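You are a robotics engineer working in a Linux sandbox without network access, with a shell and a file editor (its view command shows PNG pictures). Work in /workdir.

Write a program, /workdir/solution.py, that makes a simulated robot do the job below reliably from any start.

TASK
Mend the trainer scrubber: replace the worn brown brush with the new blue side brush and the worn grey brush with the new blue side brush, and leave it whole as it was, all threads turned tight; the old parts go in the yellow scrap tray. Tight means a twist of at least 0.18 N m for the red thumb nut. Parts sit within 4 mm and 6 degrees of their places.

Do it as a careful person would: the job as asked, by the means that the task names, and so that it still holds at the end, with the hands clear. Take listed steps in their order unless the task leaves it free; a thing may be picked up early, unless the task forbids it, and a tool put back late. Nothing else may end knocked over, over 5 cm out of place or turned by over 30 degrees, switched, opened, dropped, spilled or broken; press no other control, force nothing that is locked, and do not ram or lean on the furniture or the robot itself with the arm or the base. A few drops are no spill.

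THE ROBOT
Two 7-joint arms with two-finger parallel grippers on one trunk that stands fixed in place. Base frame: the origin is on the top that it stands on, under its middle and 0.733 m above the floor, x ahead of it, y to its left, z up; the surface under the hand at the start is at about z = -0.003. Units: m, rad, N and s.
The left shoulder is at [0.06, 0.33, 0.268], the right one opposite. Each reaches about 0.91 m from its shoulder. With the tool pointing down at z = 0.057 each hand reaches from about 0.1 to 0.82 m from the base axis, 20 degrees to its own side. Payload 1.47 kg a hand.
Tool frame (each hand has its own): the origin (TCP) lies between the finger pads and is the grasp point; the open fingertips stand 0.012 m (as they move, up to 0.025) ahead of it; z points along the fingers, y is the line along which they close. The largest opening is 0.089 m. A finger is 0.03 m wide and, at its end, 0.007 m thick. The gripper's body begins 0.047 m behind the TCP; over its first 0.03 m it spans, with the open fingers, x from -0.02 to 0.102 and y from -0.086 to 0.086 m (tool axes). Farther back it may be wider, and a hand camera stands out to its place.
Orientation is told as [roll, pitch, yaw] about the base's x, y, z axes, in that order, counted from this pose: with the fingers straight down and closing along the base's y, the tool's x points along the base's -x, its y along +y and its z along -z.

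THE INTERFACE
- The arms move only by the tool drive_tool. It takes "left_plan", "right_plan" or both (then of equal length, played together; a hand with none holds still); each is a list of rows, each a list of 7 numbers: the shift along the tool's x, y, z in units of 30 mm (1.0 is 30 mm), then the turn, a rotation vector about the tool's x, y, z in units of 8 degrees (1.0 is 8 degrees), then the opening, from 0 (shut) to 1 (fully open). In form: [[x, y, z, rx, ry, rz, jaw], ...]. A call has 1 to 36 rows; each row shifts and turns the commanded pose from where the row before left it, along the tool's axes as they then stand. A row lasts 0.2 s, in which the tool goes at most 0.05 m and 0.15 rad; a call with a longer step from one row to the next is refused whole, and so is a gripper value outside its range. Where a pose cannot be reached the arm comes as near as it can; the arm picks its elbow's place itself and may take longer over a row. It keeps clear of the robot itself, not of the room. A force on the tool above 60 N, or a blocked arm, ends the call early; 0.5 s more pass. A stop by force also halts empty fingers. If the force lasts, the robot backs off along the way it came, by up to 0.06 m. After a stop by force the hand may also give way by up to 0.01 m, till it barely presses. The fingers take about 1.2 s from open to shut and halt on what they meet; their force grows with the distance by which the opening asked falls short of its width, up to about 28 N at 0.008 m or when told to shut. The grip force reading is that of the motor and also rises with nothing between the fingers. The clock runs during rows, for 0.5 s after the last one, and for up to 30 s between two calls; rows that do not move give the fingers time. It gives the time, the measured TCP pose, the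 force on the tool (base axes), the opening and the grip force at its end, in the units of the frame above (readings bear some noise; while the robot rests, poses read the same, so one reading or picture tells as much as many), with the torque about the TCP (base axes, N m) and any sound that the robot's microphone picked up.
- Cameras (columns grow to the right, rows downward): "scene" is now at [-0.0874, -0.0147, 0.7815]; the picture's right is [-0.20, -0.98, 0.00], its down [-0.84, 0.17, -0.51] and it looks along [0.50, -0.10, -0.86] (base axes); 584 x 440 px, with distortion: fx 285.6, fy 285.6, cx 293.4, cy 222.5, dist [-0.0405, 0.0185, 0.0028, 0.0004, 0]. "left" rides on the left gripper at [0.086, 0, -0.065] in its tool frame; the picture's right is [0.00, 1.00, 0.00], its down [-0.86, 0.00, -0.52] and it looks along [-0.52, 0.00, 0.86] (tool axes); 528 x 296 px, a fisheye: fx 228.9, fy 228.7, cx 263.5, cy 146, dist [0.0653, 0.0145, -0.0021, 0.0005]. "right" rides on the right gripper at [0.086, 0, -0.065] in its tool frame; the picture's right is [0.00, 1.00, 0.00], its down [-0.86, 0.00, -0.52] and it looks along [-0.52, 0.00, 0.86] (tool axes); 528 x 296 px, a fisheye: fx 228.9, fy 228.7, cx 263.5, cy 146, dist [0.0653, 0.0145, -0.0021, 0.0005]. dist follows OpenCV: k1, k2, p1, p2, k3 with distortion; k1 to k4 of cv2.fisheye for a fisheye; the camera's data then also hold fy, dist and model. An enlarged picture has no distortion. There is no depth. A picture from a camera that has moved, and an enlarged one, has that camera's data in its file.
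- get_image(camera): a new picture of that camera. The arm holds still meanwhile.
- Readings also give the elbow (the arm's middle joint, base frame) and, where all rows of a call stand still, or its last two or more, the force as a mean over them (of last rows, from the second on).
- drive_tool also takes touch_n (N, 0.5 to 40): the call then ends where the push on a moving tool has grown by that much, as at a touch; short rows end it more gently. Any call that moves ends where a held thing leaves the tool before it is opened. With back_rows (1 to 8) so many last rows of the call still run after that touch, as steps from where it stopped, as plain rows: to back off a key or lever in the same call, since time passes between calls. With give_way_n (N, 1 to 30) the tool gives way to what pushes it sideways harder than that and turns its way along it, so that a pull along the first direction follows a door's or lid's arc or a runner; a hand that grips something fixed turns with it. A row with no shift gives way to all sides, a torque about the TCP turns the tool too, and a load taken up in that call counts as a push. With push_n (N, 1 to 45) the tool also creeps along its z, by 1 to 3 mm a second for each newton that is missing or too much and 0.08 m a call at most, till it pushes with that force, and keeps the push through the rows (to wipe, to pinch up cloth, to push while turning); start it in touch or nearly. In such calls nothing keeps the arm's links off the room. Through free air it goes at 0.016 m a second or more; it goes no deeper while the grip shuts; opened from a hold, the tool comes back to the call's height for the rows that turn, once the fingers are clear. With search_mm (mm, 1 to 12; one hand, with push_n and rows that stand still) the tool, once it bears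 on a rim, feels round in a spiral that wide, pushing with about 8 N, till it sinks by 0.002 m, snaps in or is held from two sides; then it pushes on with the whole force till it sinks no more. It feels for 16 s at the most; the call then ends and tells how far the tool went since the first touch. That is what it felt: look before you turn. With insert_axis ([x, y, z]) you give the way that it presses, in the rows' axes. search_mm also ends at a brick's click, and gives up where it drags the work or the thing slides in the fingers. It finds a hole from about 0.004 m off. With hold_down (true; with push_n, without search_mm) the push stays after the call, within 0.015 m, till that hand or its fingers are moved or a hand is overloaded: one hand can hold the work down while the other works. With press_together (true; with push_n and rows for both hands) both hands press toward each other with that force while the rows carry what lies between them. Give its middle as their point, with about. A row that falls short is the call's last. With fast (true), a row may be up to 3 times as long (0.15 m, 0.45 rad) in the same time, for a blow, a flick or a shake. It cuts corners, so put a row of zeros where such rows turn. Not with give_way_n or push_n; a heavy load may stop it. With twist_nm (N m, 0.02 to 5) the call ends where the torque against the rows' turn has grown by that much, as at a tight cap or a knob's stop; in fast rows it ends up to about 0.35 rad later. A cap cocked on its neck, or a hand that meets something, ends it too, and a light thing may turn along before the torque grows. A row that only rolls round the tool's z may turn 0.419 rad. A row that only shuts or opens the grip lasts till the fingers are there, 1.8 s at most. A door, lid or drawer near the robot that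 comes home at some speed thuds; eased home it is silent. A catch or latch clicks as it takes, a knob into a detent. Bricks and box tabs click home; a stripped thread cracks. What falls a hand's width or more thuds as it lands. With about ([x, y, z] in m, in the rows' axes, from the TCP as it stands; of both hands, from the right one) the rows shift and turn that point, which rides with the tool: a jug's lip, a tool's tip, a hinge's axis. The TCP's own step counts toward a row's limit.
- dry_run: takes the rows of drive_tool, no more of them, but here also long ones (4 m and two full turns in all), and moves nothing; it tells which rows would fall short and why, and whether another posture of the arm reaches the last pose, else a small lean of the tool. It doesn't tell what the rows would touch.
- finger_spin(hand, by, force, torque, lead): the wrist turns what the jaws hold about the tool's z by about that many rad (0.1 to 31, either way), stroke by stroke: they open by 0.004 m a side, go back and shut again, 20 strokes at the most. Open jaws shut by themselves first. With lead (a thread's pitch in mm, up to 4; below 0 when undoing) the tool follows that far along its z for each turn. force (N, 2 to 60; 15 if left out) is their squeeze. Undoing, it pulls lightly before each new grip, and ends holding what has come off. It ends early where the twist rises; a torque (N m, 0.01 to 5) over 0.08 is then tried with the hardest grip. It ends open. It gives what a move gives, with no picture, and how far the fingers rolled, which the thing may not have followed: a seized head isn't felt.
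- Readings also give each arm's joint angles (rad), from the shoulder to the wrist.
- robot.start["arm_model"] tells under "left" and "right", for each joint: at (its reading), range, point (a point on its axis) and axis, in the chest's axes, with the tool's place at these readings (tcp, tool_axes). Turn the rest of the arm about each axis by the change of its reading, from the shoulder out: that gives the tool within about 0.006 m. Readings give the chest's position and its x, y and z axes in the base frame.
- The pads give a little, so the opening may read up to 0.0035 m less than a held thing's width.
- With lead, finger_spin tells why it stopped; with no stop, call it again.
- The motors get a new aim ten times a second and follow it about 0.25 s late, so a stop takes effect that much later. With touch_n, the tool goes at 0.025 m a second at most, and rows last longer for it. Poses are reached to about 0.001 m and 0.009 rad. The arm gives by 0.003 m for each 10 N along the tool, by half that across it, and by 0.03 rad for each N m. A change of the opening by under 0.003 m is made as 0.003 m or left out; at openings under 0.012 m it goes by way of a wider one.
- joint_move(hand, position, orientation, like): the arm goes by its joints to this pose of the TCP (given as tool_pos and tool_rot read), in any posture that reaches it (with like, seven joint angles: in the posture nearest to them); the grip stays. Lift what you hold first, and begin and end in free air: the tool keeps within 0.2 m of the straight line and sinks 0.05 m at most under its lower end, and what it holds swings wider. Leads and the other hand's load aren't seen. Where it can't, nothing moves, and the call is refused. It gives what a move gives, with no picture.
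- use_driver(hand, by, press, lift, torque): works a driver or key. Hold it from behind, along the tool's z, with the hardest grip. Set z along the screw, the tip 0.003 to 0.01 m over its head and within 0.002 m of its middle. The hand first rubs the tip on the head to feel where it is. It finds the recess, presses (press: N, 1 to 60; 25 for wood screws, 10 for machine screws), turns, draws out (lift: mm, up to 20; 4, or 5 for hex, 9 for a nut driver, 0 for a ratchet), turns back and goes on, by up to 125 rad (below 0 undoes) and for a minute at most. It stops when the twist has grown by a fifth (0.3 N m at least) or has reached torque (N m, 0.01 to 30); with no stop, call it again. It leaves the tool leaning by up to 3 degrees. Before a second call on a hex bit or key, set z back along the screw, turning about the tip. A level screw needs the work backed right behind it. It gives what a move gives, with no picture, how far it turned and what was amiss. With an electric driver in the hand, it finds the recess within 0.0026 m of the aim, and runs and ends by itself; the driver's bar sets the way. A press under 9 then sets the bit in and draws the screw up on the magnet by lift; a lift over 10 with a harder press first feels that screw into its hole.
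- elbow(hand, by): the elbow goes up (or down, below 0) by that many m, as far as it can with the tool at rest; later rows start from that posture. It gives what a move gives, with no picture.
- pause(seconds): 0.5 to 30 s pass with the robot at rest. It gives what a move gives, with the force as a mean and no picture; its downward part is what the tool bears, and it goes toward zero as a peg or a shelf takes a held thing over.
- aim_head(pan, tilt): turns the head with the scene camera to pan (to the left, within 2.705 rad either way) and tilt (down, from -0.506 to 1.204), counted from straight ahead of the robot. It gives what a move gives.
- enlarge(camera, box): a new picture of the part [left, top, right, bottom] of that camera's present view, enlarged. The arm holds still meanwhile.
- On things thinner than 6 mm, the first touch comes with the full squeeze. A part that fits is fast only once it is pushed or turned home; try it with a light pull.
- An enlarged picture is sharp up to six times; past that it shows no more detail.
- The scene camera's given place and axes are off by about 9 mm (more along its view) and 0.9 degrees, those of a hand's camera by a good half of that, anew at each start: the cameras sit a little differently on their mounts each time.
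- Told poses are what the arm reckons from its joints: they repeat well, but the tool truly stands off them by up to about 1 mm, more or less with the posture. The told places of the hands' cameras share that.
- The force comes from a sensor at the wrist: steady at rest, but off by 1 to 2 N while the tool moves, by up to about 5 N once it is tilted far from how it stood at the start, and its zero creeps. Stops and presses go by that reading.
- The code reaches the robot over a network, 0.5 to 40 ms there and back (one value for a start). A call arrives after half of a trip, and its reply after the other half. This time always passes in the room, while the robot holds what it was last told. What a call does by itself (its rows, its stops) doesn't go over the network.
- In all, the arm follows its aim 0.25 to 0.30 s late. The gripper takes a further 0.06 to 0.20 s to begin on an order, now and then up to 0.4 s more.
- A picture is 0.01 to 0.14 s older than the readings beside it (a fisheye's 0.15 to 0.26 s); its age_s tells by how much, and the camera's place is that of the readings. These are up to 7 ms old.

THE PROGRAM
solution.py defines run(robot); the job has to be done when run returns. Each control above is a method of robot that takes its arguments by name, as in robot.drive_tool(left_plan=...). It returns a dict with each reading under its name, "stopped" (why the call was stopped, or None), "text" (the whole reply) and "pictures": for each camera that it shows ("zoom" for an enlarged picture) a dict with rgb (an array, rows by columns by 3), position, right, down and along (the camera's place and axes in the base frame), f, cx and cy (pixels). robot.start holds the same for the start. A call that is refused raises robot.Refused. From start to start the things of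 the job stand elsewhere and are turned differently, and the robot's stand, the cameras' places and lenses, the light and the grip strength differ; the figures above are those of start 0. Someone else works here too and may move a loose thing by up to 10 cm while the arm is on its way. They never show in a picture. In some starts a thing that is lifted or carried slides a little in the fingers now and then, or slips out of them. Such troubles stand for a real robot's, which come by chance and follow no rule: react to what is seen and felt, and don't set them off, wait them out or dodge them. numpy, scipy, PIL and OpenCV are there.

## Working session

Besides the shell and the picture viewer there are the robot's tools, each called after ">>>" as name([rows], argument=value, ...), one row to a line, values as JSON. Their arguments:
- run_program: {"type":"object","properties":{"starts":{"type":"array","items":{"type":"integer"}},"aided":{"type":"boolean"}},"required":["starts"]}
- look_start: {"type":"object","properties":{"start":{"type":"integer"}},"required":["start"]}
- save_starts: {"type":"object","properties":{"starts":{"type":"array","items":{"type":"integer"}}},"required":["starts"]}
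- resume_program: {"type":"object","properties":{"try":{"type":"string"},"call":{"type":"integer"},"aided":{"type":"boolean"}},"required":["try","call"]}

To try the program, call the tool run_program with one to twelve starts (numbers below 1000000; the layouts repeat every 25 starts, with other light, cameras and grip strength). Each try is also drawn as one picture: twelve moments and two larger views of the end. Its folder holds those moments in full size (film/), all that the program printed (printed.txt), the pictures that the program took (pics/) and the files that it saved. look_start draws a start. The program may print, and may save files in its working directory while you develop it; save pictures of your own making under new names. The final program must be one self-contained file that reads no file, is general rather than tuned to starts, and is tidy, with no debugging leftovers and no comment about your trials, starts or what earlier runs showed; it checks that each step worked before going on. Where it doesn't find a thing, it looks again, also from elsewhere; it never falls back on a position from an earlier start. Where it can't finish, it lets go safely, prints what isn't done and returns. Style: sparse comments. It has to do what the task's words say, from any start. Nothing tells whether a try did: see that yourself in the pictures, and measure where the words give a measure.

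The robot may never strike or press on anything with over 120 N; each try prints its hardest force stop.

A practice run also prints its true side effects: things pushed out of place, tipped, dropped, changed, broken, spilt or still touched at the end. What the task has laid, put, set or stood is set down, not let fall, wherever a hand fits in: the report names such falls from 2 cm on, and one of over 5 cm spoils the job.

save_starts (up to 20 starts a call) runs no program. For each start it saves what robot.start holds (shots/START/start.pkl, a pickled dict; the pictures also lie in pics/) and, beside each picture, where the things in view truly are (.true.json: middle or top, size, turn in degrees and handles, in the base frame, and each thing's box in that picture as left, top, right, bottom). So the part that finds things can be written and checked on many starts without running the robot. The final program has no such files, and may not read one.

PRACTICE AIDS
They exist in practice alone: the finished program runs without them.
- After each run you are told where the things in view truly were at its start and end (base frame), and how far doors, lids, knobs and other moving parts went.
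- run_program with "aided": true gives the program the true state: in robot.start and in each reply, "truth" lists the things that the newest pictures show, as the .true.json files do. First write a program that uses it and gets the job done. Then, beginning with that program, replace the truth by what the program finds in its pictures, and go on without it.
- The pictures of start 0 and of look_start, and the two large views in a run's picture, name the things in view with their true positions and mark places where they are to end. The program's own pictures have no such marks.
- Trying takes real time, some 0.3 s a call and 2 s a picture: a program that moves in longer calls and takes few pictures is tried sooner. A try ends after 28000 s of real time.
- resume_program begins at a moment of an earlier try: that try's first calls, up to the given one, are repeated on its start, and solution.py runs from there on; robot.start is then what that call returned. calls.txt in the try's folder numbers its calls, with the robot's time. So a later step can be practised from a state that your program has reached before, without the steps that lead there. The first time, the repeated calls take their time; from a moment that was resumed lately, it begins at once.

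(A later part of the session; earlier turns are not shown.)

```bash
cd /workdir && cp solution.py final_c.py && cat src/20_arm.py src/50_world.py
```

```text
# ---------------------------------------------------------------- arms

def tip_ahead(width):
    """How far the fingertips stand ahead of the TCP; the fingers swing on parallel links."""
    return 0.055 * np.sqrt(1 - ((width / 2 - 0.009) / 0.055) ** 2) - 0.030


def hand_balls(width):
    """Balls (x, y, z, radius) that cover the fingers, and balls that cover the rest of the hand."""
    h, t = width / 2, tip_ahead(width)
    fingers, body = [], [(0.086, 0, -0.070, 0.026), (0.06, 0, -0.105, 0.016), (0, 0, -0.072, 0.026),
                         (0, 0, -0.15, 0.046), (0, 0, -0.195, 0.048), (0, 0, -0.247, 0.06)]
    for s in (-1, 1):
        for x in (-0.0105, 0.0105):
            fingers += [(x, s * (h + 0.0035), t - 0.005, 0.005), (x * 0.7, s * (h + 0.007), t - 0.025, 0.008)]
        body += [(0, s * (h + 0.014), t - 0.048, 0.014), (0, s * (h + 0.026), t - 0.062, 0.017),
                 (0, s * (h / 2 + 0.031), t - 0.085, 0.02), (0, s * 0.028, -0.075, 0.026),
                 (0, s * 0.016, -0.11, 0.039)]
    return np.array(fingers), np.array(body)


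class Kinematics:
    def __init__(self, model, chest):
        self.at, self.range = np.array(model["at"]), np.array(model["range"])
        self.point = apply(chest, model["point"])
        self.axis = unit(np.array(model["axis"]) @ chest[:3, :3].T)
        self.cross = [np.cross(np.eye(3), a) for a in self.axis]
        self.tool = chest @ pose(model["tcp"], rot(rotvec(np.array(model["tool_axes"]).T)))
        self.shoulder = self.point[0]

    def forward(self, q):
        """Tool poses, joint points and joint axes for rows of joint angles."""
        d = (q - self.at)[:, :, None, None]
        R, t = np.tile(np.eye(3), (len(q), 1, 1)), np.zeros((len(q), 3))
        points, axes = [], []
        for i, K in enumerate(self.cross):
            points.append(R @ self.point[i] + t)
            axes.append(R @ self.axis[i])
            R = R @ (np.eye(3) + np.sin(d[:, i]) * K + (1 - np.cos(d[:, i])) * (K @ K))
            t = points[-1] - R @ self.point[i]
        return pose(t, R) @ self.tool, np.stack(points, 1), np.stack(axes, 1)

    def inverse(self, T):
        """Elbow-up joint angles, joint points, and by how much the arm could still stretch."""
        wrist = T[:, :3, 3] - 0.247 * T[:, :3, 2] - self.shoulder
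        q = np.tile([0, -0.3, 0, 1.7, 0, 1.5, 0.0], (len(T), 1))
        q[:, 0] = np.arctan2(wrist[:, 1], wrist[:, 0]) * self.axis[0, 2]
        free, live = [0, 1, 3, 4, 5], np.flatnonzero(norm(wrist) < 0.73)
        solved = np.zeros(len(T), bool)
        for _ in range(30):
            if not len(live):
                break
            F, points, axes = self.forward(q[live])
            z, goal = F[:, :3, 2], T[live, :3, 2]
            error = np.c_[T[live, :3, 3] - 0.2 * goal - (F[:, :3, 3] - 0.2 * z), 0.2 * (goal - z)]
            lever = (F[:, :3, 3] - 0.2 * z)[:, None] - points
            J = np.concatenate([np.cross(axes, lever), 0.2 * np.cross(axes, z[:, None])], 2)[:, free]
            dq = np.linalg.solve(J @ J.transpose(0, 2, 1) + 1e-4 * np.eye(5), J @ error[..., None])[..., 0]
            q[np.ix_(live, free)] += dq / np.maximum(1, np.abs(dq).max(1, keepdims=True) / 0.4)
            done = norm(error) < 5e-4
            solved[live[done]] = True
            live = live[~done]
        F, points, axes = self.forward(q)
        x, goal = F[:, :3, 0], T[:, :3, 0]
        q[:, 6] = np.arctan2(np.sum(np.cross(x, goal) * axes[:, 6], 1), np.sum(x * goal, 1))
        solved &= np.all(((q > self.range[:, 0] + 0.04) & (q < self.range[:, 1] - 0.04))[:, :6], 1)
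        longest = norm(self.point[3] - self.shoulder) + norm(self.point[4] - self.point[3])
        return q, points, np.where(solved, longest - norm(points[:, 4] - self.shoulder), -1.0)


def link_balls(points):
    """Balls along the upper arm and the forearm, from the joint points."""
    spec = [(1, 2, 0.5, 0.045), (2, 3, 0.5, 0.08), (3, 4, 0.25, 0.065), (3, 4, 0.5, 0.06),
            (3, 4, 0.75, 0.06), (3, 4, 1.0, 0.07)]
    centres = np.stack([points[:, a] * (1 - s) + points[:, b] * s for a, b, s, _ in spec], 1)
    return centres, np.array([r for *_, r in spec])


def arm_distance(points, T, joints, width):
    """How far the points are from an arm with these joint points and its tool at T."""
    (links,), radii = link_balls(joints)
    hand = np.vstack(hand_balls(width))
    centres = np.vstack([links, apply(T, hand[:, :3]), joints[0, 0]])
    gaps = cdist(points.reshape(-1, 3), centres) - np.r_[radii, hand[:, 3], 0.11]
    return gaps.min(1).reshape(points.shape[:-1])


class Link:
    """The robot's controls, with the newest readings kept."""

    def __init__(self, robot):
        self.robot, self.state, self.at_rest = robot, dict(robot.start), True

    def __call__(self, control, **arguments):
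        try:
            reply = getattr(self.robot, control)(**arguments)
        except self.robot.Refused as refusal:
            raise Trouble(f"{control} was refused: {refusal}")
        if "clock" in reply:
            self.state.update(reply)
        self.at_rest = control in ("pause", "get_image", "enlarge")
        return reply

    def settle(self):
        if not self.at_rest:
            self("pause", seconds=0.6)


class Arm:
    def __init__(self, link, name):
        self.link, self.name = link, name
        state = link.state
        chest = pose(state["chest position"], np.array(state["chest axes"]).T)
        self.kin = Kinematics(state["arm_model"][name], chest)
        self.side = np.sign(self.kin.shoulder[1])
        self.aim, self.jaw = self.pose, min(self.width, SPAN)
        self.load, self.rest_heading, self.rest_rise = None, 0.0, 0.0
        self.camera = Camera(link, name, self)

    def read(self, key):
        return self.link.state[f"{self.name}_{key}"]

    @property
    def pose(self):
        return pose(self.read("tool_pos"), Rotation.from_euler("xyz", self.read("tool_rot")).as_matrix() @ DOWN)

    @property
    def width(self):
        return self.read("gripper_width")

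    @property
    def joints(self):
        return np.array(self.read("joint angles"))

    def distance(self, points):
        return arm_distance(points, self.pose, self.kin.forward(self.joints[None])[1], self.width)

    def rows(self, poses):
        steps = inv(np.concatenate([self.aim[None], poses[:-1]])) @ poses
        rows = np.c_[steps[:, :3, 3] / 0.03, np.degrees(rotvec(steps[:, :3, :3])) / 8]
        return [row + [float(self.jaw / SPAN)] for row in rows.round(6).tolist()]

    def follow(self, poses, **options):
        """Drives through the poses; gives the reason if the arm was stopped."""
        poses = np.asarray(poses)
        for i in range(0, len(poses), 36):
            part = poses[i:i + 36]
            stopped = self.link("drive_tool", **{f"{self.name}_plan": self.rows(part)}, **options)["stopped"]
            yielded = stopped or "push_n" in options or "give_way_n" in options
            self.aim = self.pose if yielded else part[-1].copy()
            if stopped and "left the tool" in stopped:
                raise Trouble(f"a part slipped out of the {self.name} hand")
            if stopped:
                return stopped
            off = inv(self.pose) @ self.aim
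            if norm(off[:3, 3]) > 0.015 or norm(rotvec(off[:3, :3])) > 0.2:
                self.aim = self.pose
                raise Trouble(f"the {self.name} arm fell short of its goal")
        return None

    def move(self, T, step=0.03, rest=0, **options):
        return self.follow(np.concatenate([line(self.aim, T, step), np.tile(T, (rest, 1, 1))]), **options)

    def shift(self, d, step=0.03, **options):
        return self.move(shifted(self.aim, d), step, **options)

    def roll(self, angle, advance=0.0, turn=0.4, **options):
        s = np.linspace(0, 1, int(np.ceil(abs(angle) / turn)) + 1)[1:]
        if len(s):
            return self.follow(self.aim @ pose(np.outer(s, UP) * advance, rot_z(s * angle)), **options)

    def home_in(self, T, within=0.0005, tries=3):
        """Takes out what the arm is off by, in free air."""
        for _ in range(tries):
            off = inv(self.pose) @ T
            if norm(off[:3, 3]) < within and norm(rotvec(off[:3, :3])) < 14 * within:
                break
            self.aim = self.pose
            self.move(T)

    @property
    def wrist(self):
        """How far the downward hand is rolled from the middle of its range."""
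        return wrap(np.arctan2(self.aim[1, 0], self.aim[0, 0]) - self.heading(self.aim[:3, 3]))

    def heading(self, point):
        return np.arctan2(*(point - self.kin.shoulder)[1::-1])

    def above(self, point, wrist=0.0):
        """The pose with the fingers straight down and the wrist rolled that far."""
        return pose(point, rot_z(self.heading(point) + np.pi + wrist) @ DOWN)

    def set_jaw(self, width):
        self.jaw = float(np.clip(width, 0, SPAN))
        return self.follow([self.aim])


# ---------------------------------------------------------------- the work place

REST_REACH = 0.45


class Thing:
    """T is the pose of its middle, or of the underside for base and board; rod is -1, 1, or 0 if loose."""

    def __init__(self, kind, name, T=None, rod=0):
        self.kind, self.name, self.T, self.rod = kind, name, T, rod
        self.radius = {"nut": NUT_R, "new": BRUSH_R, "worn": WORN_R, "bar": BAR[1] / 2}.get(kind, 0.006)
        self.height = {"nut": NUT_H, "bar": BAR[2], "rod": STUD_Z, "tray": TRAY[2]}.get(kind, BRUSH_H)
        self.is_brush = kind in ("new", "worn")
        self.lost_at, self.cramped, self.to_turn = None, False, 0.0

    @property
    def at(self):
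        return self.T[:3, 3]

    @property
    def top(self):
        return apply(self.T, UP * self.height / 2)

    @property
    def upright(self):
        return self.T[2, 2] > 0.9

    def distance(self, points):
        if self.kind == "base":
            return np.minimum(box_distance(points, self.T, PLATE * [1, 1, 2]), box_distance(points, self.T, MAT))
        if self.kind == "tray":
            return np.maximum(box_distance(points, self.T, TRAY),
                              -box_distance(points, self.T @ pose(UP * 0.484), [*TRAY[:2] - 0.006, 1.0]))
        if self.kind in ("bar", "board"):
            return box_distance(points, self.T, BAR if self.kind == "bar" else BOARD * [1, 1, 2])
        return cylinder_distance(points, self.T, self.radius, self.height)

    def balls(self):
        if self.kind == "bar":
            return np.array([(x, 0, 0, 0.014) for x in np.linspace(-0.08, 0.08, 9)])
        if self.kind == "nut":
            return np.array([(0, 0, 0, NUT_R)])
        return np.array([(0, 0, z, self.radius + 0.002) for z in (-0.028, 0, 0.025)])


class Planner:
    """Knows what stands where, and finds poses and ways that keep clear of it."""

    def __init__(self, link):
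        self.link = link
        self.arms = [Arm(link, "left"), Arm(link, "right")]
        self.things, self.walls, self.shunned = [], [], []
        self.table, self.clutter, self.wary = -0.004, None, False
        self.board = Thing("board", "work board")

    def other(self, arm):
        return self.arms[arm is self.arms[0]]

    def parking(self, arm):
        turn = rot_z(arm.rest_heading)
        offset = [REST_REACH - 0.8 * arm.rest_rise, 0, 0.2 + arm.rest_rise]
        return pose(arm.kin.shoulder + turn @ offset, turn @ rot_z(np.pi) @ DOWN)

    def headroom(self, points):
        d = points[..., 2] - self.table
        return d if self.board.T is None else np.minimum(d, self.board.distance(points))

    def distance(self, points, ignore=()):
        held = [a.load[0] for a in self.arms if a.load]
        mast = np.multiply.outer(np.interp(points[..., 2], [0.25, 0.7], [0, -0.16]), [1, 0])
        d = norm(points[..., :2] - mast) - 0.05
        for thing in self.things:
            if thing not in ignore and thing not in held and thing.T is not None:
                d = np.minimum(d, thing.distance(points))
        if self.clutter is not None:
            clear = self.clutter.query(points, distance_upper_bound=0.2)[0] - 0.015
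            for thing in self.things:
                if thing.cramped:
                    clear += 0.02 * (norm(points - thing.at) < 0.12)
            d = np.minimum(d, clear)
        for arm in self.arms:
            d = np.minimum(d, cylinder_distance(points, pose(arm.kin.shoulder * [1, 1, 0]), 0.075, 0.3))
        return d

    def distance_to_arms(self, arm, points, other_parked):
        other = self.other(arm)
        if not other_parked:
            return other.distance(points) - 0.02
        T = self.parking(other)
        return arm_distance(points, T, other.kin.inverse(T[None])[1], 0.03) - 0.02

    def judge(self, arm, poses, width, load=None, ignore=(), on_the_way=False):
        """Joint angles, stretch to spare and clearance for each pose; below zero where out of reach."""
        q, joints, spare = arm.kin.inverse(poses)
        room, ok = np.full(len(poses), -1.0), spare > 0.004
        if ok.any():
            fingers, body = hand_balls(width)
            balls = [fingers - [0, 0, 0, 0.008], body]
            if load:
                carried = load[0].balls()
                balls.append(np.c_[apply(load[1], carried[:, :3]), carried[:, 3]])
            balls = np.vstack(balls)
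            hand, (links, radii) = apply(poses[ok], balls[:, :3]), link_balls(joints[ok])
            points = np.concatenate([hand, links], 1)
            radii = np.r_[balls[:, 3], radii]
            d = np.minimum(self.distance(points, ignore), self.distance_to_arms(arm, points, not on_the_way)) - radii
            height, aslant = self.headroom(points), poses[ok, 2, 2:3] > -0.99
            floor = height - radii if on_the_way else np.where(height > 0.0075 * aslant, 3 * (height - radii), 0)
            own = cylinder_distance(hand, pose(arm.kin.shoulder), 0.09, 0.24) - balls[:, 3]
            room[ok] = np.min([d.min(1), floor.min(1), own.min(1)], 0)
        return q, spare, np.minimum(room, self.wall_room(poses, q, joints))

    def wall_room(self, poses, q, joints):
        room, outward = np.ones(len(poses)), unit((joints[:, 4] - joints[:, 0]) * [1, 1, 0])
        for normal, offset in self.walls:
            # An upper arm that leans back may be swung to either side.
            swung = 0.17 * np.maximum(-q[:, 1], 0) * (1 - (outward @ normal) ** 2)
            room = np.minimum(room, 2 * (offset - joints[:, 3] @ normal - 0.1 - swung))
            room = np.minimum(room, offset - np.maximum(poses[:, :3, 3] @ normal, joints[:, 5] @ normal) - 0.05)
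        return room

    def merit(self, arm, poses, width, load=None, ignore=()):
        """Above zero for poses that can be taken up, and 1 for those with ample room and reach."""
        q, spare, room = self.judge(arm, poses.reshape(-1, 4, 4), width, load, ignore)
        stretch = norm((apply(poses.reshape(-1, 4, 4), -0.247 * UP) - arm.kin.shoulder)[:, :2])
        terms = [(room - 0.006) / 0.025, (spare - 0.004) / 0.02, (2.8 - np.abs(q[:, 6])) / 0.5,
                 (np.abs(q[:, 5]) - 0.05) / 0.3, (stretch - 0.1) / 0.22]
        for T in (T for hand, T in self.shunned if hand is arm):
            apart = inv(T) @ poses.reshape(-1, 4, 4)
            terms[0][(norm(apart[:, :3, 3]) < 0.04) & (np.trace(apart, axis1=1, axis2=2) > 3.6)] = -1
        terms = np.minimum(terms, 1)
        return np.where(terms.min(0) > 0, 0.5 * (terms.min(0) + terms.mean(0)), -1).reshape(poses.shape[:-2])

    def sweep(self, arm, A, B, extra_turn, straight, step):
        """Poses from A to B, on a straight line or round the shoulder."""
        def split(T):
            d, z = T[:3, 3] - arm.kin.shoulder, T[:3, 2]
            heading, lean = np.arctan2(d[1], d[0]), swing(-UP, z)
            spin = rotvec(lean.T @ T[:3, :3] @ DOWN)[2]
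            return np.r_[heading, norm(d[:2]), d[2], spin, rotvec(lean) @ rot_z(heading)]

        def poses_at(s):
            v = a + s[:, None] * (b - a)
            p = arm.kin.shoulder + np.c_[v[:, 1] * np.cos(v[:, 0]), v[:, 1] * np.sin(v[:, 0]), v[:, 2]]
            if straight:
                p = A[:3, 3] + s[:, None] * (B[:3, 3] - A[:3, 3])
            return pose(p, rot((rot_z(v[:, 0]) @ v[:, 4:, None])[..., 0]) @ rot_z(v[:, 3]) @ DOWN)

        a, b = split(A), split(B)
        turn = wrap(b[3] - a[3])
        b[3] = a[3] + turn - extra_turn * 2 * np.pi * (1 if turn >= 0 else -1)
        fine = poses_at(np.linspace(0, 1, 21))
        steps = inv(fine[:-1]) @ fine[1:]
        n = int(np.ceil(20 * max(norm(steps[:, :3, 3]).max() / step, norm(rotvec(steps[:, :3, :3])).max() / 0.14)))
        return poses_at(np.linspace(0, 1, max(n, 1) + 1)[1:])

    def raised(self, arm, T, height):
        """The pose lifted to that height, and moved toward or from the shoulder as reach and room demand."""
        if height <= T[2, 3]:
            return T
        rise = height - T[2, 3]
        inward = unit((arm.kin.shoulder - T[:3, 3]) * [1, 1, 0])
        options = shifted(T, UP * rise + np.outer([0, 0.25, -0.25, 0.5, -0.5, 0.8, 1.2], inward * rise))
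        q, joints, spare = arm.kin.inverse(options)
        return options[np.argmax(np.where(spare > 0.008, np.minimum(self.wall_room(options, q, joints), 0.02), -1))]

    def route(self, arm, goal):
        start, step = arm.aim, 0.025 if arm.load else 0.04

        def judge(poses):
            return self.judge(arm, poses, arm.width, arm.load, on_the_way=True)

        ends = judge(np.array([start, goal]))[2]
        ends = np.clip(ends, -0.03, 0.03) - 0.004
        low, best = min(start[2, 3], goal[2, 3]), (-0.02, None)
        # Loose things may have been moved, so longer ways go over them all.
        cruise = self.table + 0.16 + (arm.load[0].height * 0.6 if arm.load else 0)
        cruise = max(low, cruise) if norm(goal[:2, 3] - start[:2, 3]) > 0.03 else low
        for height in np.r_[cruise + [0, 0.03, 0.06, 0.1, 0.14, 0.18, 0.23, 0.3], np.arange(cruise, low, -0.03) - 0.03]:
            A, B = self.raised(arm, start, height), self.raised(arm, goal, height)
            up = line(start, A, step) if A is not start else np.empty((0, 4, 4))
            down = line(B, goal, step) if B is not goal else np.empty((0, 4, 4))
            for extra_turn, straight in itertools.product((0, 1), (True, False)):
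                across = self.sweep(arm, A, B, extra_turn, straight, step)
                poses = np.concatenate([up, across, down])
                q, _, room = judge(poses)
                wrist = np.abs(np.unwrap(np.r_[arm.joints[6], q[:, 6]]))
                if wrist[-1] > np.pi or wrist.max() > max(3.0, wrist[:2].max() + 0.1):
                    continue
                need = np.minimum(ends[0] + 0.4 * norm(across[:, :3, 3] - start[:3, 3]),
                                  ends[1] + 0.4 * norm(across[:, :3, 3] - goal[:3, 3]))
                need = np.r_[[ends[0]] * len(up), np.minimum(need, 0.026), [ends[1]] * len(down)]
                margin = (room - need).min()
                if margin >= 0:
                    return poses
                best = max(best, (margin, poses), key=lambda option: option[0])
        return best[1]

    def travel(self, arm, goal, within=0.0015):
        other = self.other(arm)
        if norm(goal[:3, 3] - self.parking(arm)[:3, 3]) > 0.01:
            self.park(other)
            if abs(arm.joints[2]) > 1.4 and not arm.load:
                self.park(arm)
        way = self.route(arm, goal)
        if way is None and self.is_parked(other):
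            other.rest_rise = 0.08
            self.park(other)
            way = self.route(arm, goal)
        if way is None:
            self.shunned.append((arm, goal))
            raise NoWay(f"there is no clear way for the {arm.name} arm")
        stopped = arm.follow(way, **({"touch_n": 10} if self.wary else {}))
        self.wary = bool(stopped)
        if stopped:
            raise Trouble(f"the {arm.name} arm was stopped on its way: {stopped}")
        sag = arm.kin.inverse(goal[None])[1][0, 3] - arm.read("elbow")
        if norm(sag) > 0.07 and sag[2] > 0.005:
            self.link("elbow", hand=arm.name, by=float(sag[2] + 0.02))
        arm.home_in(goal, within)

    def is_parked(self, arm):
        return norm(arm.pose[:3, 3] - self.parking(arm)[:3, 3]) < 0.02

    def park(self, arm):
        if not self.is_parked(arm):
            self.travel(arm, self.parking(arm), 0.005)
        if abs(arm.joints[2]) > 1 and not arm.load:
            with contextlib.suppress(Trouble):
                self.link("joint_move", hand=arm.name, position=arm.read("tool_pos"), orientation=arm.read("tool_rot"),
                          like=arm.kin.inverse(arm.pose[None])[0][0].tolist())
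                arm.aim = arm.pose
```

View /workdir/runs/041_start218/film.png

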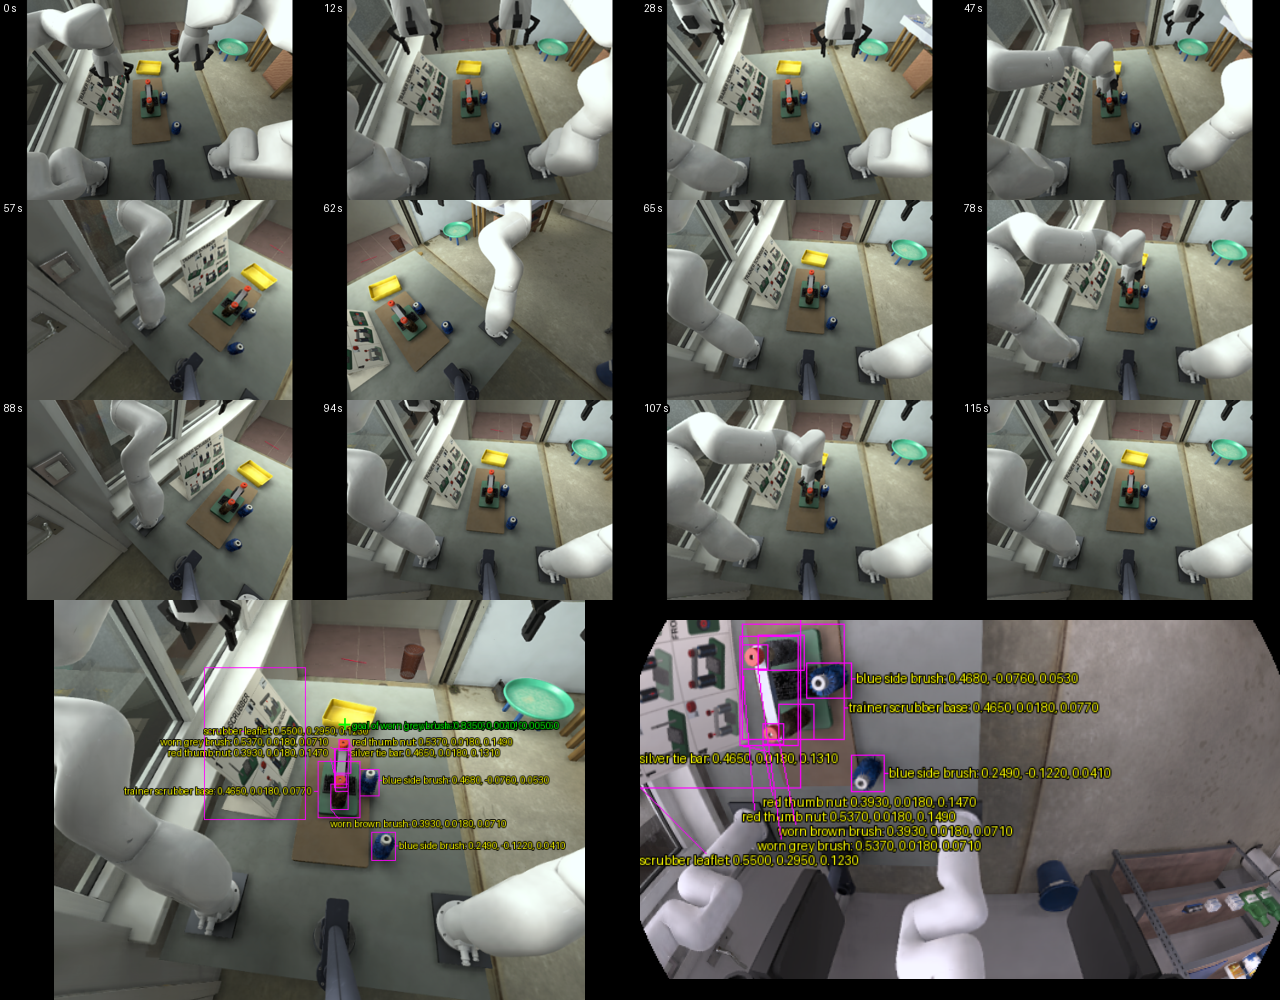

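```bash
cd /workdir && cat src/60_lookout.py src/80_job.py; cat src/*.py exp/dbg.py > solution.py; python -c "import solution"; rm -f log.txt
```

```text
# ---------------------------------------------------------------- finding things

class Lookout(Planner):
    """Finds the parts and keeps track of them."""

    def __init__(self, link):
        super().__init__(link)
        self.scene, self.overviews, self.inspector = Camera(link, "scene"), [], None
        self.shots, self.cloud = {}, np.empty((0, 3))
        self.base, self.tray = Thing("base", "scrubber"), Thing("tray", "scrap tray")
        self.bar = Thing("bar", "tie bar", rod=1)
        self.rods = {rod: Thing("rod", "rod", rod=rod) for rod in (-1, 1)}
        self.nuts = [Thing("nut", "first thumb nut", rod=-1), Thing("nut", "second thumb nut", rod=1)]
        self.worn = [Thing("worn", "worn brown brush", rod=-1), Thing("worn", "worn grey brush", rod=1)]
        self.new = [Thing("new", "first blue brush"), Thing("new", "second blue brush")]
        self.things = [self.base, self.tray, self.bar, *self.rods.values(), *self.nuts, *self.worn, *self.new]

    def seat(self, thing, rod):
        """The part's pose when it sits in its place on that rod."""
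        foot = {"nut": SEAT_Z, "bar": SHOULDER_Z, "rod": 0}.get(thing.kind, PLATE[2])
        return self.base.T @ pose([0 if thing is self.bar else rod * ROD_X, 0, foot + thing.height / 2])

    def set_base(self, T):
        self.base.T, self.table = T, T[2, 3] - BOARD[2]
        for thing in self.things:
            if thing.rod:
                thing.T = self.seat(thing, thing.rod)

    def level(self, point):
        """The height of the table, the board or the scrubber's base under the point."""
        height = self.table
        for T, size in (self.board.T, BOARD), (self.base.T, PLATE), (self.base.T, MAT * [1, 1, 0.5]):
            over = np.all(np.abs(apply(inv(T), point)[..., :2]) < size[:2] / 2, -1)
            height = np.where(over, T[2, 3] + size[2], height)
        return height

    def masked(self, view, thing=None):
        """Hides the arms in the picture, and whatever else might be taken for that part."""
        rivals = {"nut": ["nut"], "new": ["new"], "worn": ["worn", "new"], "tray": ["worn"]}
        rivals = rivals.get(thing and thing.kind, [])
        for arm in self.arms:
            view.hide(arm.distance)
            if arm.load:
                arm.load[0].T = arm.pose @ arm.load[1]
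        for other in self.things:
            if other.kind in rivals and other is not thing and other.T is not None and other.lost_at is None:
                view.hide(other.distance)
        if thing in self.worn:
            view.hide(lambda points: box_distance(points, self.base.T, MAT) - 0.003)
        return view

    def gaze(self, point):
        d = point - self.scene.expect().eye
        self.link("aim_head", pan=float(np.clip(np.arctan2(d[1], max(d[0], 0.05)), -1.5, 1.5)),
                  tilt=float(np.clip(np.arctan2(-d[2], norm(d[:2])), 0, 1.2)))
        return self.masked(self.scene.wide())

    def head_sweep(self):
        for arm in self.arms:
            self.park(arm)
        return [self.gaze(rot_z(pan) @ [0.4, 0, 0]) for pan in (0.9, -0.9, 0)]

    def fly_over(self, lean, places):
        """Pictures from both hands at those places, high over the table."""
        def move_both(goals):
            ways = [line(arm.aim, goal, 0.04) for arm, goal in zip(self.arms, goals)]
            rows = np.arange(max(map(len, ways)))
            plans = {f"{arm.name}_plan": arm.rows(way[np.minimum(rows, len(way) - 1)])
                     for arm, way in zip(self.arms, ways)}
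            if self.link("drive_tool", **plans)["stopped"]:
                raise Trouble("the arms were stopped while looking round")
            for arm in self.arms:
                arm.aim = arm.pose

        turns = [rot([0, lean, 0]) @ rot_z(0.2 * arm.side) @ DOWN for arm in self.arms]
        move_both([pose([*arm.aim[:2, 3], max(arm.aim[2, 3], 0.47)], R) for arm, R in zip(self.arms, turns)])
        shots = []
        for x, y, z in places:
            move_both([pose([x, y * arm.side, z], R) for arm, R in zip(self.arms, turns)])
            shots.append([self.masked(arm.camera.wide()) for arm in self.arms])
        return dict(zip(self.arms, zip(*shots)))

    def map_clutter(self):
        """Keeps those points that belong to no known thing as things to stay clear of."""
        self.clutter = None
        points = solid(self.cloud[(self.cloud[:, 2] > self.table + 0.045) & (self.distance(self.cloud) > 0.04)])
        self.clutter = cKDTree(points) if len(points) else None

    def look_round(self):
        far = self.fly_over(0, [(0.47, 0.17, 0.48), (0.425, 0.245, 0.49), (0.385, 0.165, 0.5)])
        near = self.fly_over(0.27, [(0.385, 0.17, 0.51), (0.34, 0.245, 0.52), (0.3, 0.165, 0.51)])
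        self.cloud = np.vstack([stereo_points(views) for views in (*far.values(), *near.values())])
        self.shots = {arm: [*near[arm], far[arm][0]] for arm in self.arms}
        self.overviews = [view for views in self.shots.values() for view in views]
        self.map_clutter()
        if not (self.find_scrubber(self.overviews + [self.scene.expect()]) or self.find_scrubber(self.head_sweep())):
            raise Trouble("the scrubber was not found")
        self.map_clutter()
        self.find_walls()
        for arm in self.arms:
            self.choose_rest(arm)

    def measure_scrubber(self):
        for arm in self.arms:
            self.park(arm)
        for arm in self.arms:
            self.calibrate(arm)
            for view in self.shots[arm]:
                view.T = view.told @ arm.camera.mount
        self.inspect(arm)
        self.set_base(shifted(self.base.T, UP * (self.feel(arm, self.bar.T @ pose(UP * BAR[2] / 2)) - self.bar.top[2])))
        self.tell_ends(self.inspect(arm))
        self.park(arm)
        self.calibrate_scene()

    def find_loose_things(self):
        for thing in (self.tray, *self.new):
            self.search(thing, self.overviews)
        self.map_clutter()

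    def find_scrubber(self, views):
        found = [scrubber_sighting(view, self.table + BOARD[2]) for view in views]
        likely, T = max(found, key=lambda option: option[0])
        if likely > 0.3:
            if self.base.T is not None and T[:3, 0] @ self.base.T[:3, 0] < 0:
                T = T @ pose(R=rot_z(np.pi))
            self.set_base(T)
        return likely > 0.3

    def find_walls(self):
        """Where the room rises beside the work, a bare wall may stand nearer still, even next to a shoulder."""
        for normal in np.outer([1, -1], self.base.T[:3, 1]) if self.clutter else ():
            far = self.clutter.data @ normal
            far = far[far > self.base.at @ normal + 0.5]
            if len(far) > 40:
                shoulder = max(arm.kin.shoulder @ normal for arm in self.arms)
                self.walls.append((normal, max(np.percentile(far, 10) - 0.12, shoulder + 0.13)))

    def choose_rest(self, arm):
        """An idle hand waits over the strip that the work is laid out on, away from the walls."""
        def aside(point):
            return abs(apply(inv(self.base.T), point)[1])

        limit = max(aside(arm.kin.shoulder) + 0.02, 0.32)
        arm.rest_heading = min(-arm.side * np.linspace(0, 0.6, 13),
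                               key=lambda h: max(aside(arm.kin.shoulder + rot_z(h) @ [REST_REACH, 0, 0]), limit))

    def sight_nut(self, camera, near):
        """A close picture of the standing nut near that point, and where its middle seems to be."""
        view = camera.zoom(near, 0.04)
        guesses = [near] + [T[:3, 3] for _, T in sightings(view, "nut", near[2] - NUT_H / 2)]
        fits = [standing_fit(view, nut_edges, pose(guess)) for guess in guesses if norm(guess - near) < 0.05]
        T, score = max(fits, key=lambda fit: fit[1])
        if score < 0.35:
            raise Trouble("a thumb nut was not where it was expected")
        return view, T[:3, 3]

    def calibrate(self, arm):
        """Feels how high the nearer nut stands, and learns from pictures of it how the hand's camera sits."""
        nut = min(self.nuts, key=lambda nut: abs(norm((nut.at - arm.kin.shoulder)[:2]) - 0.5))
        arm.jaw = SPAN
        self.travel(arm, arm.above(nut.at + UP * 0.12, -1.6))
        found = sightings(arm.camera.wide(), "nut", nut.at[2] - NUT_H / 2, nut.at)
        centre = min((T[:3, 3] for _, T in found), key=lambda p: norm(p - nut.at), default=nut.at)
        sights = []
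        for wrist, *offset in ((-1.6, 0, 0, 0.055), (1.54, 0, 0, 0.055), (1.2, 0.05, 0.08, 0.075),
                               (0, 0.02, 0, 0.16), (-0.8, 0.03, -0.08, 0.075)):
            wrists = wrist + np.array([0, 0.6, -0.6] if offset[0] else [0])
            options = arm.above(centre, wrists) @ pose(-np.array(offset))
            self.travel(arm, options[np.argmax(np.minimum(self.merit(arm, options, SPAN), 0.7))])
            sights.append(self.sight_nut(arm.camera, centre))
        centre = (sights[0][1] + sights[1][1]) / 2
        centre[2] = self.feel(arm, pose(centre + UP * NUT_H / 2)) - NUT_H / 2
        centre += arm.camera.calibrate([(*sight, centre) for sight in sights], 0.02)
        self.set_base(shifted(self.base.T, centre - nut.at))

    def feel(self, arm, top):
        """Touches the top with the fingertips; gives its height."""
        arm.jaw = 0.014
        options = top @ pose(UP * (tip_ahead(arm.jaw) + 0.018), rot_z([0, np.pi]) @ DOWN)
        self.travel(arm, options[np.argmin(np.abs(arm.kin.inverse(options)[0][:, 6]))], 0.001)
        if not arm.shift(-UP * 0.04, 0.0016, touch_n=3.5):
            raise Trouble("the hand touched nothing where it should")
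        self.link.settle()
        height = arm.pose[2, 3] - tip_ahead(arm.width)
        arm.shift(UP * 0.04)
        return height

    def calibrate_scene(self):
        view, sights = self.gaze(self.base.at), []
        for nut in self.nuts:
            with contextlib.suppress(Trouble):
                sights.append((*self.sight_nut(self.scene, nut.at), nut.at))
        self.scene.calibrate(sights, 0)
        view.T = view.told @ self.scene.mount
        self.overviews.append(view)
        under = shifted(self.base.T, -UP * BOARD[2]) @ pose(R=rot_z(np.linspace(-0.1, 0.1, 11)))
        self.board.T = edge_search(view, lambda eye: slab_edges(eye, BOARD), under, 0.04, 0.002)

    def tell_ends(self, view):
        """Turns the base's axes so that the brown brush is on the first rod."""
        def brownness(brush):
            bristles = np.vstack([ring(0.02, z, 24) for z in (0, 0.015, 0.03)])
            bristles = bristles[bristles[:, 1] * np.sign(apply(inv(brush.T), view.eye)[1]) > 0.016]
            r, _, b = sample(view.rgb, view.project(apply(brush.T, bristles))).mean(0)
            return r / b

        if brownness(self.worn[0]) < brownness(self.worn[1]):
            self.set_base(self.base.T @ pose(R=rot_z(np.pi)))

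    def scrubber_edges(self, eye):
        plate = slab_edges(eye)
        edges = [plate[plate[:, 1] * eye[1] > 0]]
        for thing in self.things:
            covered = {"rod": any(nut.rod == thing.rod for nut in self.nuts), "new": self.bar.rod, "worn": self.bar.rod}
            if thing.rod and not covered.get(thing.kind):
                offset = apply(inv(self.base.T), self.seat(thing, thing.rod)[:3, 3])
                edges.append(EDGES[thing.kind](eye - offset) + np.r_[offset, 0, 0, 0])
        return np.vstack(edges)

    def inspect(self, arm):
        """Measures where the scrubber stands now."""
        for widely in False, True, False, True:
            options = np.array([self.base.T @ pose([x, 0, STUD_Z], rot_z(yaw) @ DOWN) @ pose([-0.02, 0, -0.085])
                                for x in (0, -0.04, 0.04) for yaw in (-1.57, 1.57, -1.1, 1.1, -2.0, 2.0)])
            arm.jaw = SPAN
            self.travel(arm, options[np.argmax(self.merit(arm, options, SPAN) - 0.02 * (np.arange(len(options)) // 2))])
            T = self.base.T
            if widely:
                turned = T @ pose(R=rot_z(np.linspace(-0.6, 0.6, 41)))
                T = edge_search(arm.camera.wide(), self.scrubber_edges, turned, 0.1, 0.003)
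            view = arm.camera.zoom(T[:3, 3] + UP * 0.06, 0.14)
            T = edge_search(view, self.scrubber_edges, T @ pose(R=rot_z(np.linspace(-0.1, 0.1, 15))), 0.02, 0.001)
            T, score = edge_fit(view, self.scrubber_edges, T, [0.01, 0.01, 0, 0, 0, 0.05])
            if score > (0.4 if widely else 0.3):
                self.set_base(T)
                self.refine_base(arm)
                for thing in self.things:
                    if thing.kind in EDGES and not thing.rod and thing.T is not None and thing.lost_at is None:
                        thing.rod = self.rod_through(thing, thing.T)
                self.inspector = arm
                return view
            if widely:
                self.find_scrubber(self.head_sweep())
        raise Trouble("the scrubber was not made out")

    def refine_base(self, arm):
        """Goes by the studs, or by the nuts that hide them."""
        with contextlib.suppress(Trouble):
            ends = []
            for rod in self.rods:
                nut = next((nut for nut in self.nuts if nut.rod == rod), None)
                ends.append(self.sight_nut(arm.camera, nut.at)[1] if nut else self.sight_stud(arm, rod))
            d, centre = ends[1] - ends[0], np.mean(ends, 0)
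            if abs(norm(d[:2]) - 2 * ROD_X) < 0.002:
                self.set_base(pose([*centre[:2], self.base.at[2]], rot_z(np.arctan2(d[1], d[0]))))

    def sight_stud(self, arm, rod):
        view = arm.camera.zoom(self.rods[rod].top, 0.03)
        T = edge_search(view, stud_edges, [self.rods[rod].T], 0.0025, 0.0003)
        T, score = edge_fit(view, stud_edges, T, [0.002, 0.002, 0, 0, 0, 0], 0.0006)
        if score < 0.35:
            raise Trouble("a stud was not where it was expected")
        return T[:3, 3]

    def look_at(self, point, distance):
        """Brings the hand that gets there best to where its camera sees the point."""
        options = []
        for arm, lean in itertools.product(self.arms, (0, 0.3, 0.6, 0.9)):
            outward = rot(rot_z(arm.heading(point)) @ [0, -lean, 0])
            wrists = np.linspace(-2.4, 2.4, 7)
            poses = pose(point, outward @ arm.above(point, wrists)[:, :3, :3]) @ pose([0, 0, -distance])
            merit = self.merit(arm, poses, SPAN)
            worth = merit - 0.4 * lean - 0.02 * np.abs(wrists) - 0.2 * norm(arm.pose[:3, 3] - point)
            options += [(w, arm, T) for w, T in zip(worth[merit > 0], poses[merit > 0])]
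        if not options:
            raise Trouble("no hand gets near enough to look")
        _, arm, T = max(options, key=lambda option: option[0])
        arm.jaw = SPAN
        self.travel(arm, T, 0.005)
        return arm

    def is_another(self, thing, point):
        alike = self.new + self.worn if thing.is_brush else self.nuts if thing in self.nuts else []
        return any(t is not thing and t.T is not None and norm(t.at - point) < 1.3 * t.radius for t in alike)
< truncated lines 286-326 >
...rt's pose from the hand's camera; tells whether it was seen."""
        if thing is self.tray:
            return self.measure_tray(arm)
        if thing is self.bar:
            return self.measure_bar(arm)
        for guess in self.candidates(arm, thing):
            T = self.close_fit(arm, thing, guess) if guess[2, 2] > 0.9 else None
            if T is None and not self.rod_through(thing, guess):
                T = self.stance_fit(arm, thing, guess)
            if T is not None and not self.is_another(thing, T[:3, 3]) and self.is_borne(thing, T):
                thing.T, thing.rod = T, self.rod_through(thing, T)
                return True
        return False

    def is_borne(self, thing, T):
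        """Tells a real part from a printed one, which seems to float or to be sunk in the table."""
        foot = T[:3, 3] - UP * (thing.height / 2 if T[2, 2] > 0.9 else thing.radius)
        if self.rod_through(thing, T) or -0.012 < foot[2] - self.table < BOARD[2] + 0.016:
            return True
        return any(t.distance(foot) < 0.016 for t in self.things if t is not thing and t.T is not None)

    def rod_through(self, thing, T):
        for rod in self.rods:
            off = inv(self.seat(thing, rod)) @ T
            in_line = abs(off[0, 0] if thing is self.bar else off[2, 2]) > 0.99 and norm(off[:2, 3]) < 0.004
            if in_line and T[2, 3] - thing.height / 2 < self.base.at[2] + STUD_Z - 0.002:
                return rod
        return 0

    def candidates(self, arm, thing):
        """Rough poses for the part, the likeliest first."""
        T = thing.T
        if thing.upright:
            yield T
        view = self.masked(arm.camera.wide(), thing)
        level = T[2, 3] - thing.height / 2 if self.rod_through(thing, T) else self.level(thing.at)
        found = [T for _, T in sightings(view, thing.kind, level, thing.at)]
        if thing.kind == "nut":
            found += touching_nuts(view, level)
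        found = [T for T in found if not self.is_another(thing, T[:3, 3]) and norm((T[:3, 3] - thing.at)[:2]) < 0.3]
        yield from sorted(found, key=lambda T: norm((T[:3, 3] - thing.at)[:2]))[:4]

    def close_fit(self, arm, thing, T):
        view = arm.camera.zoom(apply(T, UP * thing.height / 2), 0.115 if thing is self.bar else 0.04)
        T, score = standing_fit(view, EDGES[thing.kind], T)
        return T if score > 0.46 else None

    def stance_fit(self, arm, thing, T):
        """Tells from a close picture whether the part stands or lies, and which way."""
        view = self.masked(arm.camera.zoom(T[:3, 3], thing.height / 2 + 0.035), thing)
        misfit, T = next(iter(sightings(view, thing.kind, self.level(T[:3, 3]), T[:3, 3])), (1, None))
        if T is not None and T[2, 2] > 0.9:
            return self.close_fit(arm, thing, T)
        if misfit > (0.004 if thing.is_brush else 0.0013):
            return None
        if not thing.is_brush:
            return T
        ends, scores = T @ pose(R=rot([[0, 0, 0], [np.pi, 0, 0]])) @ pose(UP * 0.002), []
        for end in ends:
            along = end @ pose(np.outer(np.linspace(-0.006, 0.006, 13), UP))
            hub = edge_search(view, lying_edges, along, [0, 0.004], 0.0008)
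            scores.append(edge_fit(view, lying_edges, hub, [0.002, 0.002, 0.002, 0.02, 0.02, 0])[1])
        return ends[np.argmax(scores)]

    def measure_bar(self, arm):
        T = self.close_fit(arm, self.bar, self.bar.T) if self.bar.upright and self.bar.lost_at is None else None
        if T is None:
            heights = self.table + np.array([0.016, 0.028, 0.045, 0.07, 0.095, 0.12, 0.145])
            fits = []
            for guess in bar_sightings(self.masked(arm.camera.wide()), self.bar.at, heights):
                view = arm.camera.zoom(guess[:3, 3], 0.12)
                fits += [fallen_bar_fit(view, guess), sideways_bar_fit(view, guess, self.level(guess[:3, 3]))]
            T = max([(None, 0.5)] + [fit for fit in fits if self.bar_can_rest(fit[0])], key=lambda fit: fit[1])[0]
        if T is not None:
            self.bar.T, self.bar.rod = T, self.rod_through(self.bar, T)
        return T is not None

    def bar_can_rest(self, T):
        axis = apply(T, self.bar.balls()[:, :3])
        room = min(self.distance(axis, [self.bar, *self.rods.values()]).min(), self.headroom(axis).min())
        return -0.012 < room < 0.025 if T[2, 2] > 0.6 else room > 0.004

    def measure_tray(self, arm):
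        view, level = self.masked(arm.camera.wide(), self.tray), self.table + TRAY[2] / 2
        hulls = [h for h in blobs(view, "yellow", 60) if norm(view.on_level(middle(h), level) - self.tray.at) < 0.22]
        if not hulls:
            return False
        hull, R = np.vstack(hulls), self.tray.T[:3, :3]
        guesses = [pose([*self.tray.at[:2], level], R),
                   *pose(view.on_level(middle(hull), level), rot_z([0, -0.6, 0.6]) @ R)]
        fits = [outline_fit(view, hull, BODY["tray"], guess, [0.03, 0.03, 0, 0.3]) for guess in guesses]
        T, misfit = fits[np.argmin([misfit for _, misfit in fits] - np.array([0.001, 0, 0, 0]))]
        if misfit < 0.012:
            self.tray.T = T
        return misfit < 0.012

    def measure_load(self, arm):
        """Looks how the part sits in the fingers now."""
        thing, held = arm.load
        self.check_grip(arm, thing)
        shape, T, is_bar, view = EDGES[thing.kind], arm.pose @ held, thing is self.bar, arm.camera.expect()
        if T[2, 2] < 0.9 or not view.shows(view.project(apply(T, UP * thing.height / 2))):
            return False
        view = arm.camera.wide() if is_bar else arm.camera.zoom(apply(T, UP * (thing.height / 2 - 0.006)), 0.038)
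        pitches = rot(np.outer([0, -0.04, 0.04, -0.08, 0.08] if is_bar else [0], arm.pose[:3, 1]))
        poses = [pose(T[:3, 3] - UP * slid, R @ T[:3, :3])
                 for slid in np.arange(-0.0015, min(thing.height, 0.028), 0.0015) for R in pitches]
        freedom = np.array([0.001, 0.001, 0.001, 0.004, 0.03 if thing.kind != "nut" else 0.015, 0.005 * is_bar])
        stayed = edge_fit(view, shape, T, freedom, 0.0007)
        guess = edge_search(view, shape, poses, [0.01, 0.001], 0.0007)
        slid = edge_fit(view, shape, guess, freedom * [9, 1, 9, 1, 1, 1])
        T, score = slid if slid[1] > stayed[1] + 0.05 else stayed
        if score > 0.3:
            arm.load = thing, inv(arm.pose) @ T
        return score > 0.3

    def check_grip(self, arm, thing):
        if not -0.0045 < arm.width - 2 * thing.radius < 0.003:
            raise Trouble(f"the {thing.name} is not in the fingers as it should be")


# ---------------------------------------------------------------- the job

STROKE_END = 2.15
TIGHT = 0.3
LEAD = PITCH / (2 * np.pi)


class Mender(Handler):
    def reach_round(self, nut, wrist):
        """Centres a hand on the nut, as seen from two sides, and lowers it; gives the arm and the nut's gap."""
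        def ease(arm):
            poses = arm.above(nut.at + UP * 0.075, np.linspace(-2.2, 2.2, 5))
            stretch = norm((nut.at - arm.kin.shoulder)[:2])
            return self.merit(arm, poses, 0.05).min() - abs(stretch - 0.45) - 0.1 * self.is_parked(arm)

        arm = max(self.arms, key=ease)
        arm.jaw, half_turn = opening(nut), np.sign(wrist) * np.pi
        self.travel(arm, arm.above(nut.at + UP * 0.07, wrist - half_turn))
        first = self.sight_nut(arm.camera, nut.at)[1]
        arm.roll(-half_turn)
        second = self.sight_nut(arm.camera, nut.at)[1]
        seat = self.seat(nut, nut.rod)[:3, 3]
        centre = (first + second) / 2
        if norm(first - second) > 0.004 or norm((centre - seat)[:2]) > 0.008:
            raise Trouble("the scrubber has moved")
        gap = np.clip(centre[2] - seat[2], 0, THREAD)
        R = swing(arm.pose[:3, 2], -UP) @ arm.pose[:3, :3]
        grasp = pose([*centre[:2], seat[2] + gap - NUT_H / 2 + 0.0025 + tip_ahead(2 * NUT_R)], R)
        arm.home_in(shifted(grasp, UP * 0.02), 0.0003)
        if arm.shift(-UP * 0.02, 0.004, touch_n=4):
            raise Trouble(f"the hand met something on its way down to the {nut.name}")
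        arm.home_in(grasp, 0.0004, 2)
        self.inspector = None
        return arm, gap

    def regrip(self, arm, nut, wrist):
        if abs(arm.wrist - wrist) > 0.3:
            arm.set_jaw(2 * NUT_R + 0.009)
            arm.roll(arm.wrist - wrist)
        arm.set_jaw(0)
        self.check_grip(arm, nut)

    def unscrew(self, nut):
        if not nut.rod:
            return
        arm, gap = self.reach_round(nut, -STROKE_END)
        nut.to_turn = gap / LEAD
        for stroke in range(13):
            self.regrip(arm, nut, -STROKE_END)
            begun = arm.wrist
            if stroke == 0:
                arm.roll(-0.35, turn=0.06, twist_nm=1.5)
            angle = STROKE_END - arm.wrist
            if arm.roll(-angle, -angle * LEAD, twist_nm=0.4):
                raise Trouble(f"the {nut.name} binds")
            nut.to_turn = min(nut.to_turn + STROKE_END - begun, THREAD / LEAD)
            if nut.to_turn > THREAD / LEAD - 2 and not arm.shift(UP * 0.007, 0.001, touch_n=3.5):
                arm.load, nut.T = (nut, inv(grips(nut)[0][1])), self.seat(nut, nut.rod)
                self.lift(arm)
                return self.set_aside(arm)
        raise Trouble(f"the {nut.name} does not come off")

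    def take_off_bar(self):
        if self.bar.rod:
            self.set_aside(self.fetch(self.bar, self.free_spots))

    def scrap(self, brush):
        if not self.in_tray(brush):
            self.put_in_tray(self.fetch(brush, self.tray_spots))
        if not self.in_tray(brush):
            raise Trouble(f"the {brush.name} is not in the tray")

    def put_on(self, thing, rod):
        def seated():
            return thing.rod and abs(thing.at[2] - self.seat(thing, rod)[2, 3]) < 0.004

        if thing.rod:
            self.search(thing)
        if not seated():
            arm = self.fetch(thing, lambda _: (self.seat(thing, rod)[None], 0), for_rod=True)
            self.let_go(arm, self.slide_on(arm, rod, self.seat(thing, rod)))
        if not seated():
            raise Trouble(f"the {thing.name} does not sit in its place")

    def screw_on(self, nut, rod):
        if not nut.rod:
            arm = self.fetch(nut, lambda _: (self.seat(nut, rod)[None], 0), for_rod=True)
            T = self.slide_on(arm, rod, shifted(self.seat(nut, rod), UP * THREAD))
            axis, angles = (arm.pose @ arm.load[1])[:3, 3], np.linspace(0, np.clip(arm.wrist + 2.6, 0.2, 1.5), 12)[1:]
            arm.follow(pose(axis - np.outer(angles * LEAD + 0.0005, UP), rot_z(-angles)) @ pose(-axis) @ arm.aim)
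            nut.to_turn = THREAD / LEAD - angles[-1]
            self.let_go(arm, T)
            if not nut.rod:
                raise Trouble(f"the {nut.name} did not stay on its stud")
        arm, gap = self.reach_round(nut, STROKE_END)
        lowest = arm.aim[2, 3] - gap
        nut.to_turn = min(nut.to_turn, gap / LEAD + 4)
        while nut.to_turn > 2.5:
            self.regrip(arm, nut, STROKE_END)
            angle = min(arm.wrist + STROKE_END, nut.to_turn - 2.4)
            nut.to_turn -= angle
            if arm.roll(angle, min(angle * LEAD, arm.aim[2, 3] - lowest), twist_nm=0.12):
                break
        self.tighten(arm, nut)

    def tighten(self, arm, nut):
        """Spins the nut on until it has twice withstood the twist, and looks that it is down on the bar."""
        withstood = 0
        for _ in range(8):
            reply = self.link("finger_spin", hand=arm.name, by=8, lead=PITCH * 1000, force=20, torque=TIGHT)
            arm.aim, arm.jaw = arm.pose, arm.width
            if "torque asked for" in (reply["stopped"] or ""):
                withstood += 1 + (not withstood and self.bears_twist(arm, nut))
            if withstood == 2:
                break
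        arm.shift(UP * HOVER["nut"], 0.015)
        if withstood < 2 or self.sight_nut(arm.camera, nut.at)[1][2] > self.seat(nut, nut.rod)[2, 3] + 0.0025:
            raise Trouble(f"the {nut.name} is not tight on the bar")

    def bears_twist(self, arm, nut):
        """Tries the nut with slow, short turns."""
        self.link.settle()
        slack, twists = arm.read("ft_torque")[2], [0]
        self.regrip(arm, nut, arm.wrist)
        while len(twists) < 9 and min(twists[-2:]) < TIGHT:
            arm.roll(0.016, turn=0.008)
            twists.append(arm.read("ft_torque")[2] - slack)
        arm.set_jaw(opening(nut))
        return min(twists[-2:]) >= TIGHT

    def survey(self):
        for step in self.look_round, self.measure_scrubber, self.find_loose_things:
            for tries_left in 2, 1, 0:
                try:
                    step()
                    break
                except Exception:
                    if not tries_left:
                        raise
                    self.recover()
                    self.shunned.clear()
                    if step == self.measure_scrubber:
                        self.find_scrubber(self.head_sweep())

    def persist(self, step, *arguments):
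        """Does the step; after a mishap, frees the hands, finds things again and has another go."""
        self.shunned.clear()
        for tries_left in range(5, -1, -1):
            try:
                if tries_left < 5:
                    self.recover()
                    self.inspect(min(self.arms, key=lambda arm: norm(arm.pose[:3, 3] - self.base.at)))
                    for thing in self.things:
                        if thing.lost_at is not None:
                            self.search(thing)
                return step(*arguments)
            except Exception:
                if not tries_left:
                    raise

    def mend(self):
        steps = [(f"undo the {nut.name}", self.unscrew, nut) for nut in self.nuts]
        steps.append(("take off the tie bar", self.take_off_bar))
        for rod, worn, new in zip(self.rods, self.worn, self.new):
            steps += [(f"put the {worn.name} in the tray", self.scrap, worn),
                      (f"fit the {new.name}", self.put_on, new, rod)]
        steps.append(("put the tie bar back", self.put_on, self.bar, 1))
        steps += [(f"screw the {nut.name} on tight", self.screw_on, nut, rod) for rod, nut in zip(self.rods, self.nuts)]
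        try:
            self.survey()
            while steps:
                self.persist(*steps[0][1:])
                steps.pop(0)
            print("The scrubber is mended.")
        except Exception as trouble:
            print(f"Stopped: {trouble}. Not done: {'; '.join(step[0] for step in steps)}.")
                self.recover()
        for arm in sorted(self.arms, key=self.is_parked):
            with contextlib.suppress(Trouble):
                if arm.load:
                    self.unload_here(arm)
                self.park(arm)


def run(robot):
    Mender(Link(robot)).mend()
```

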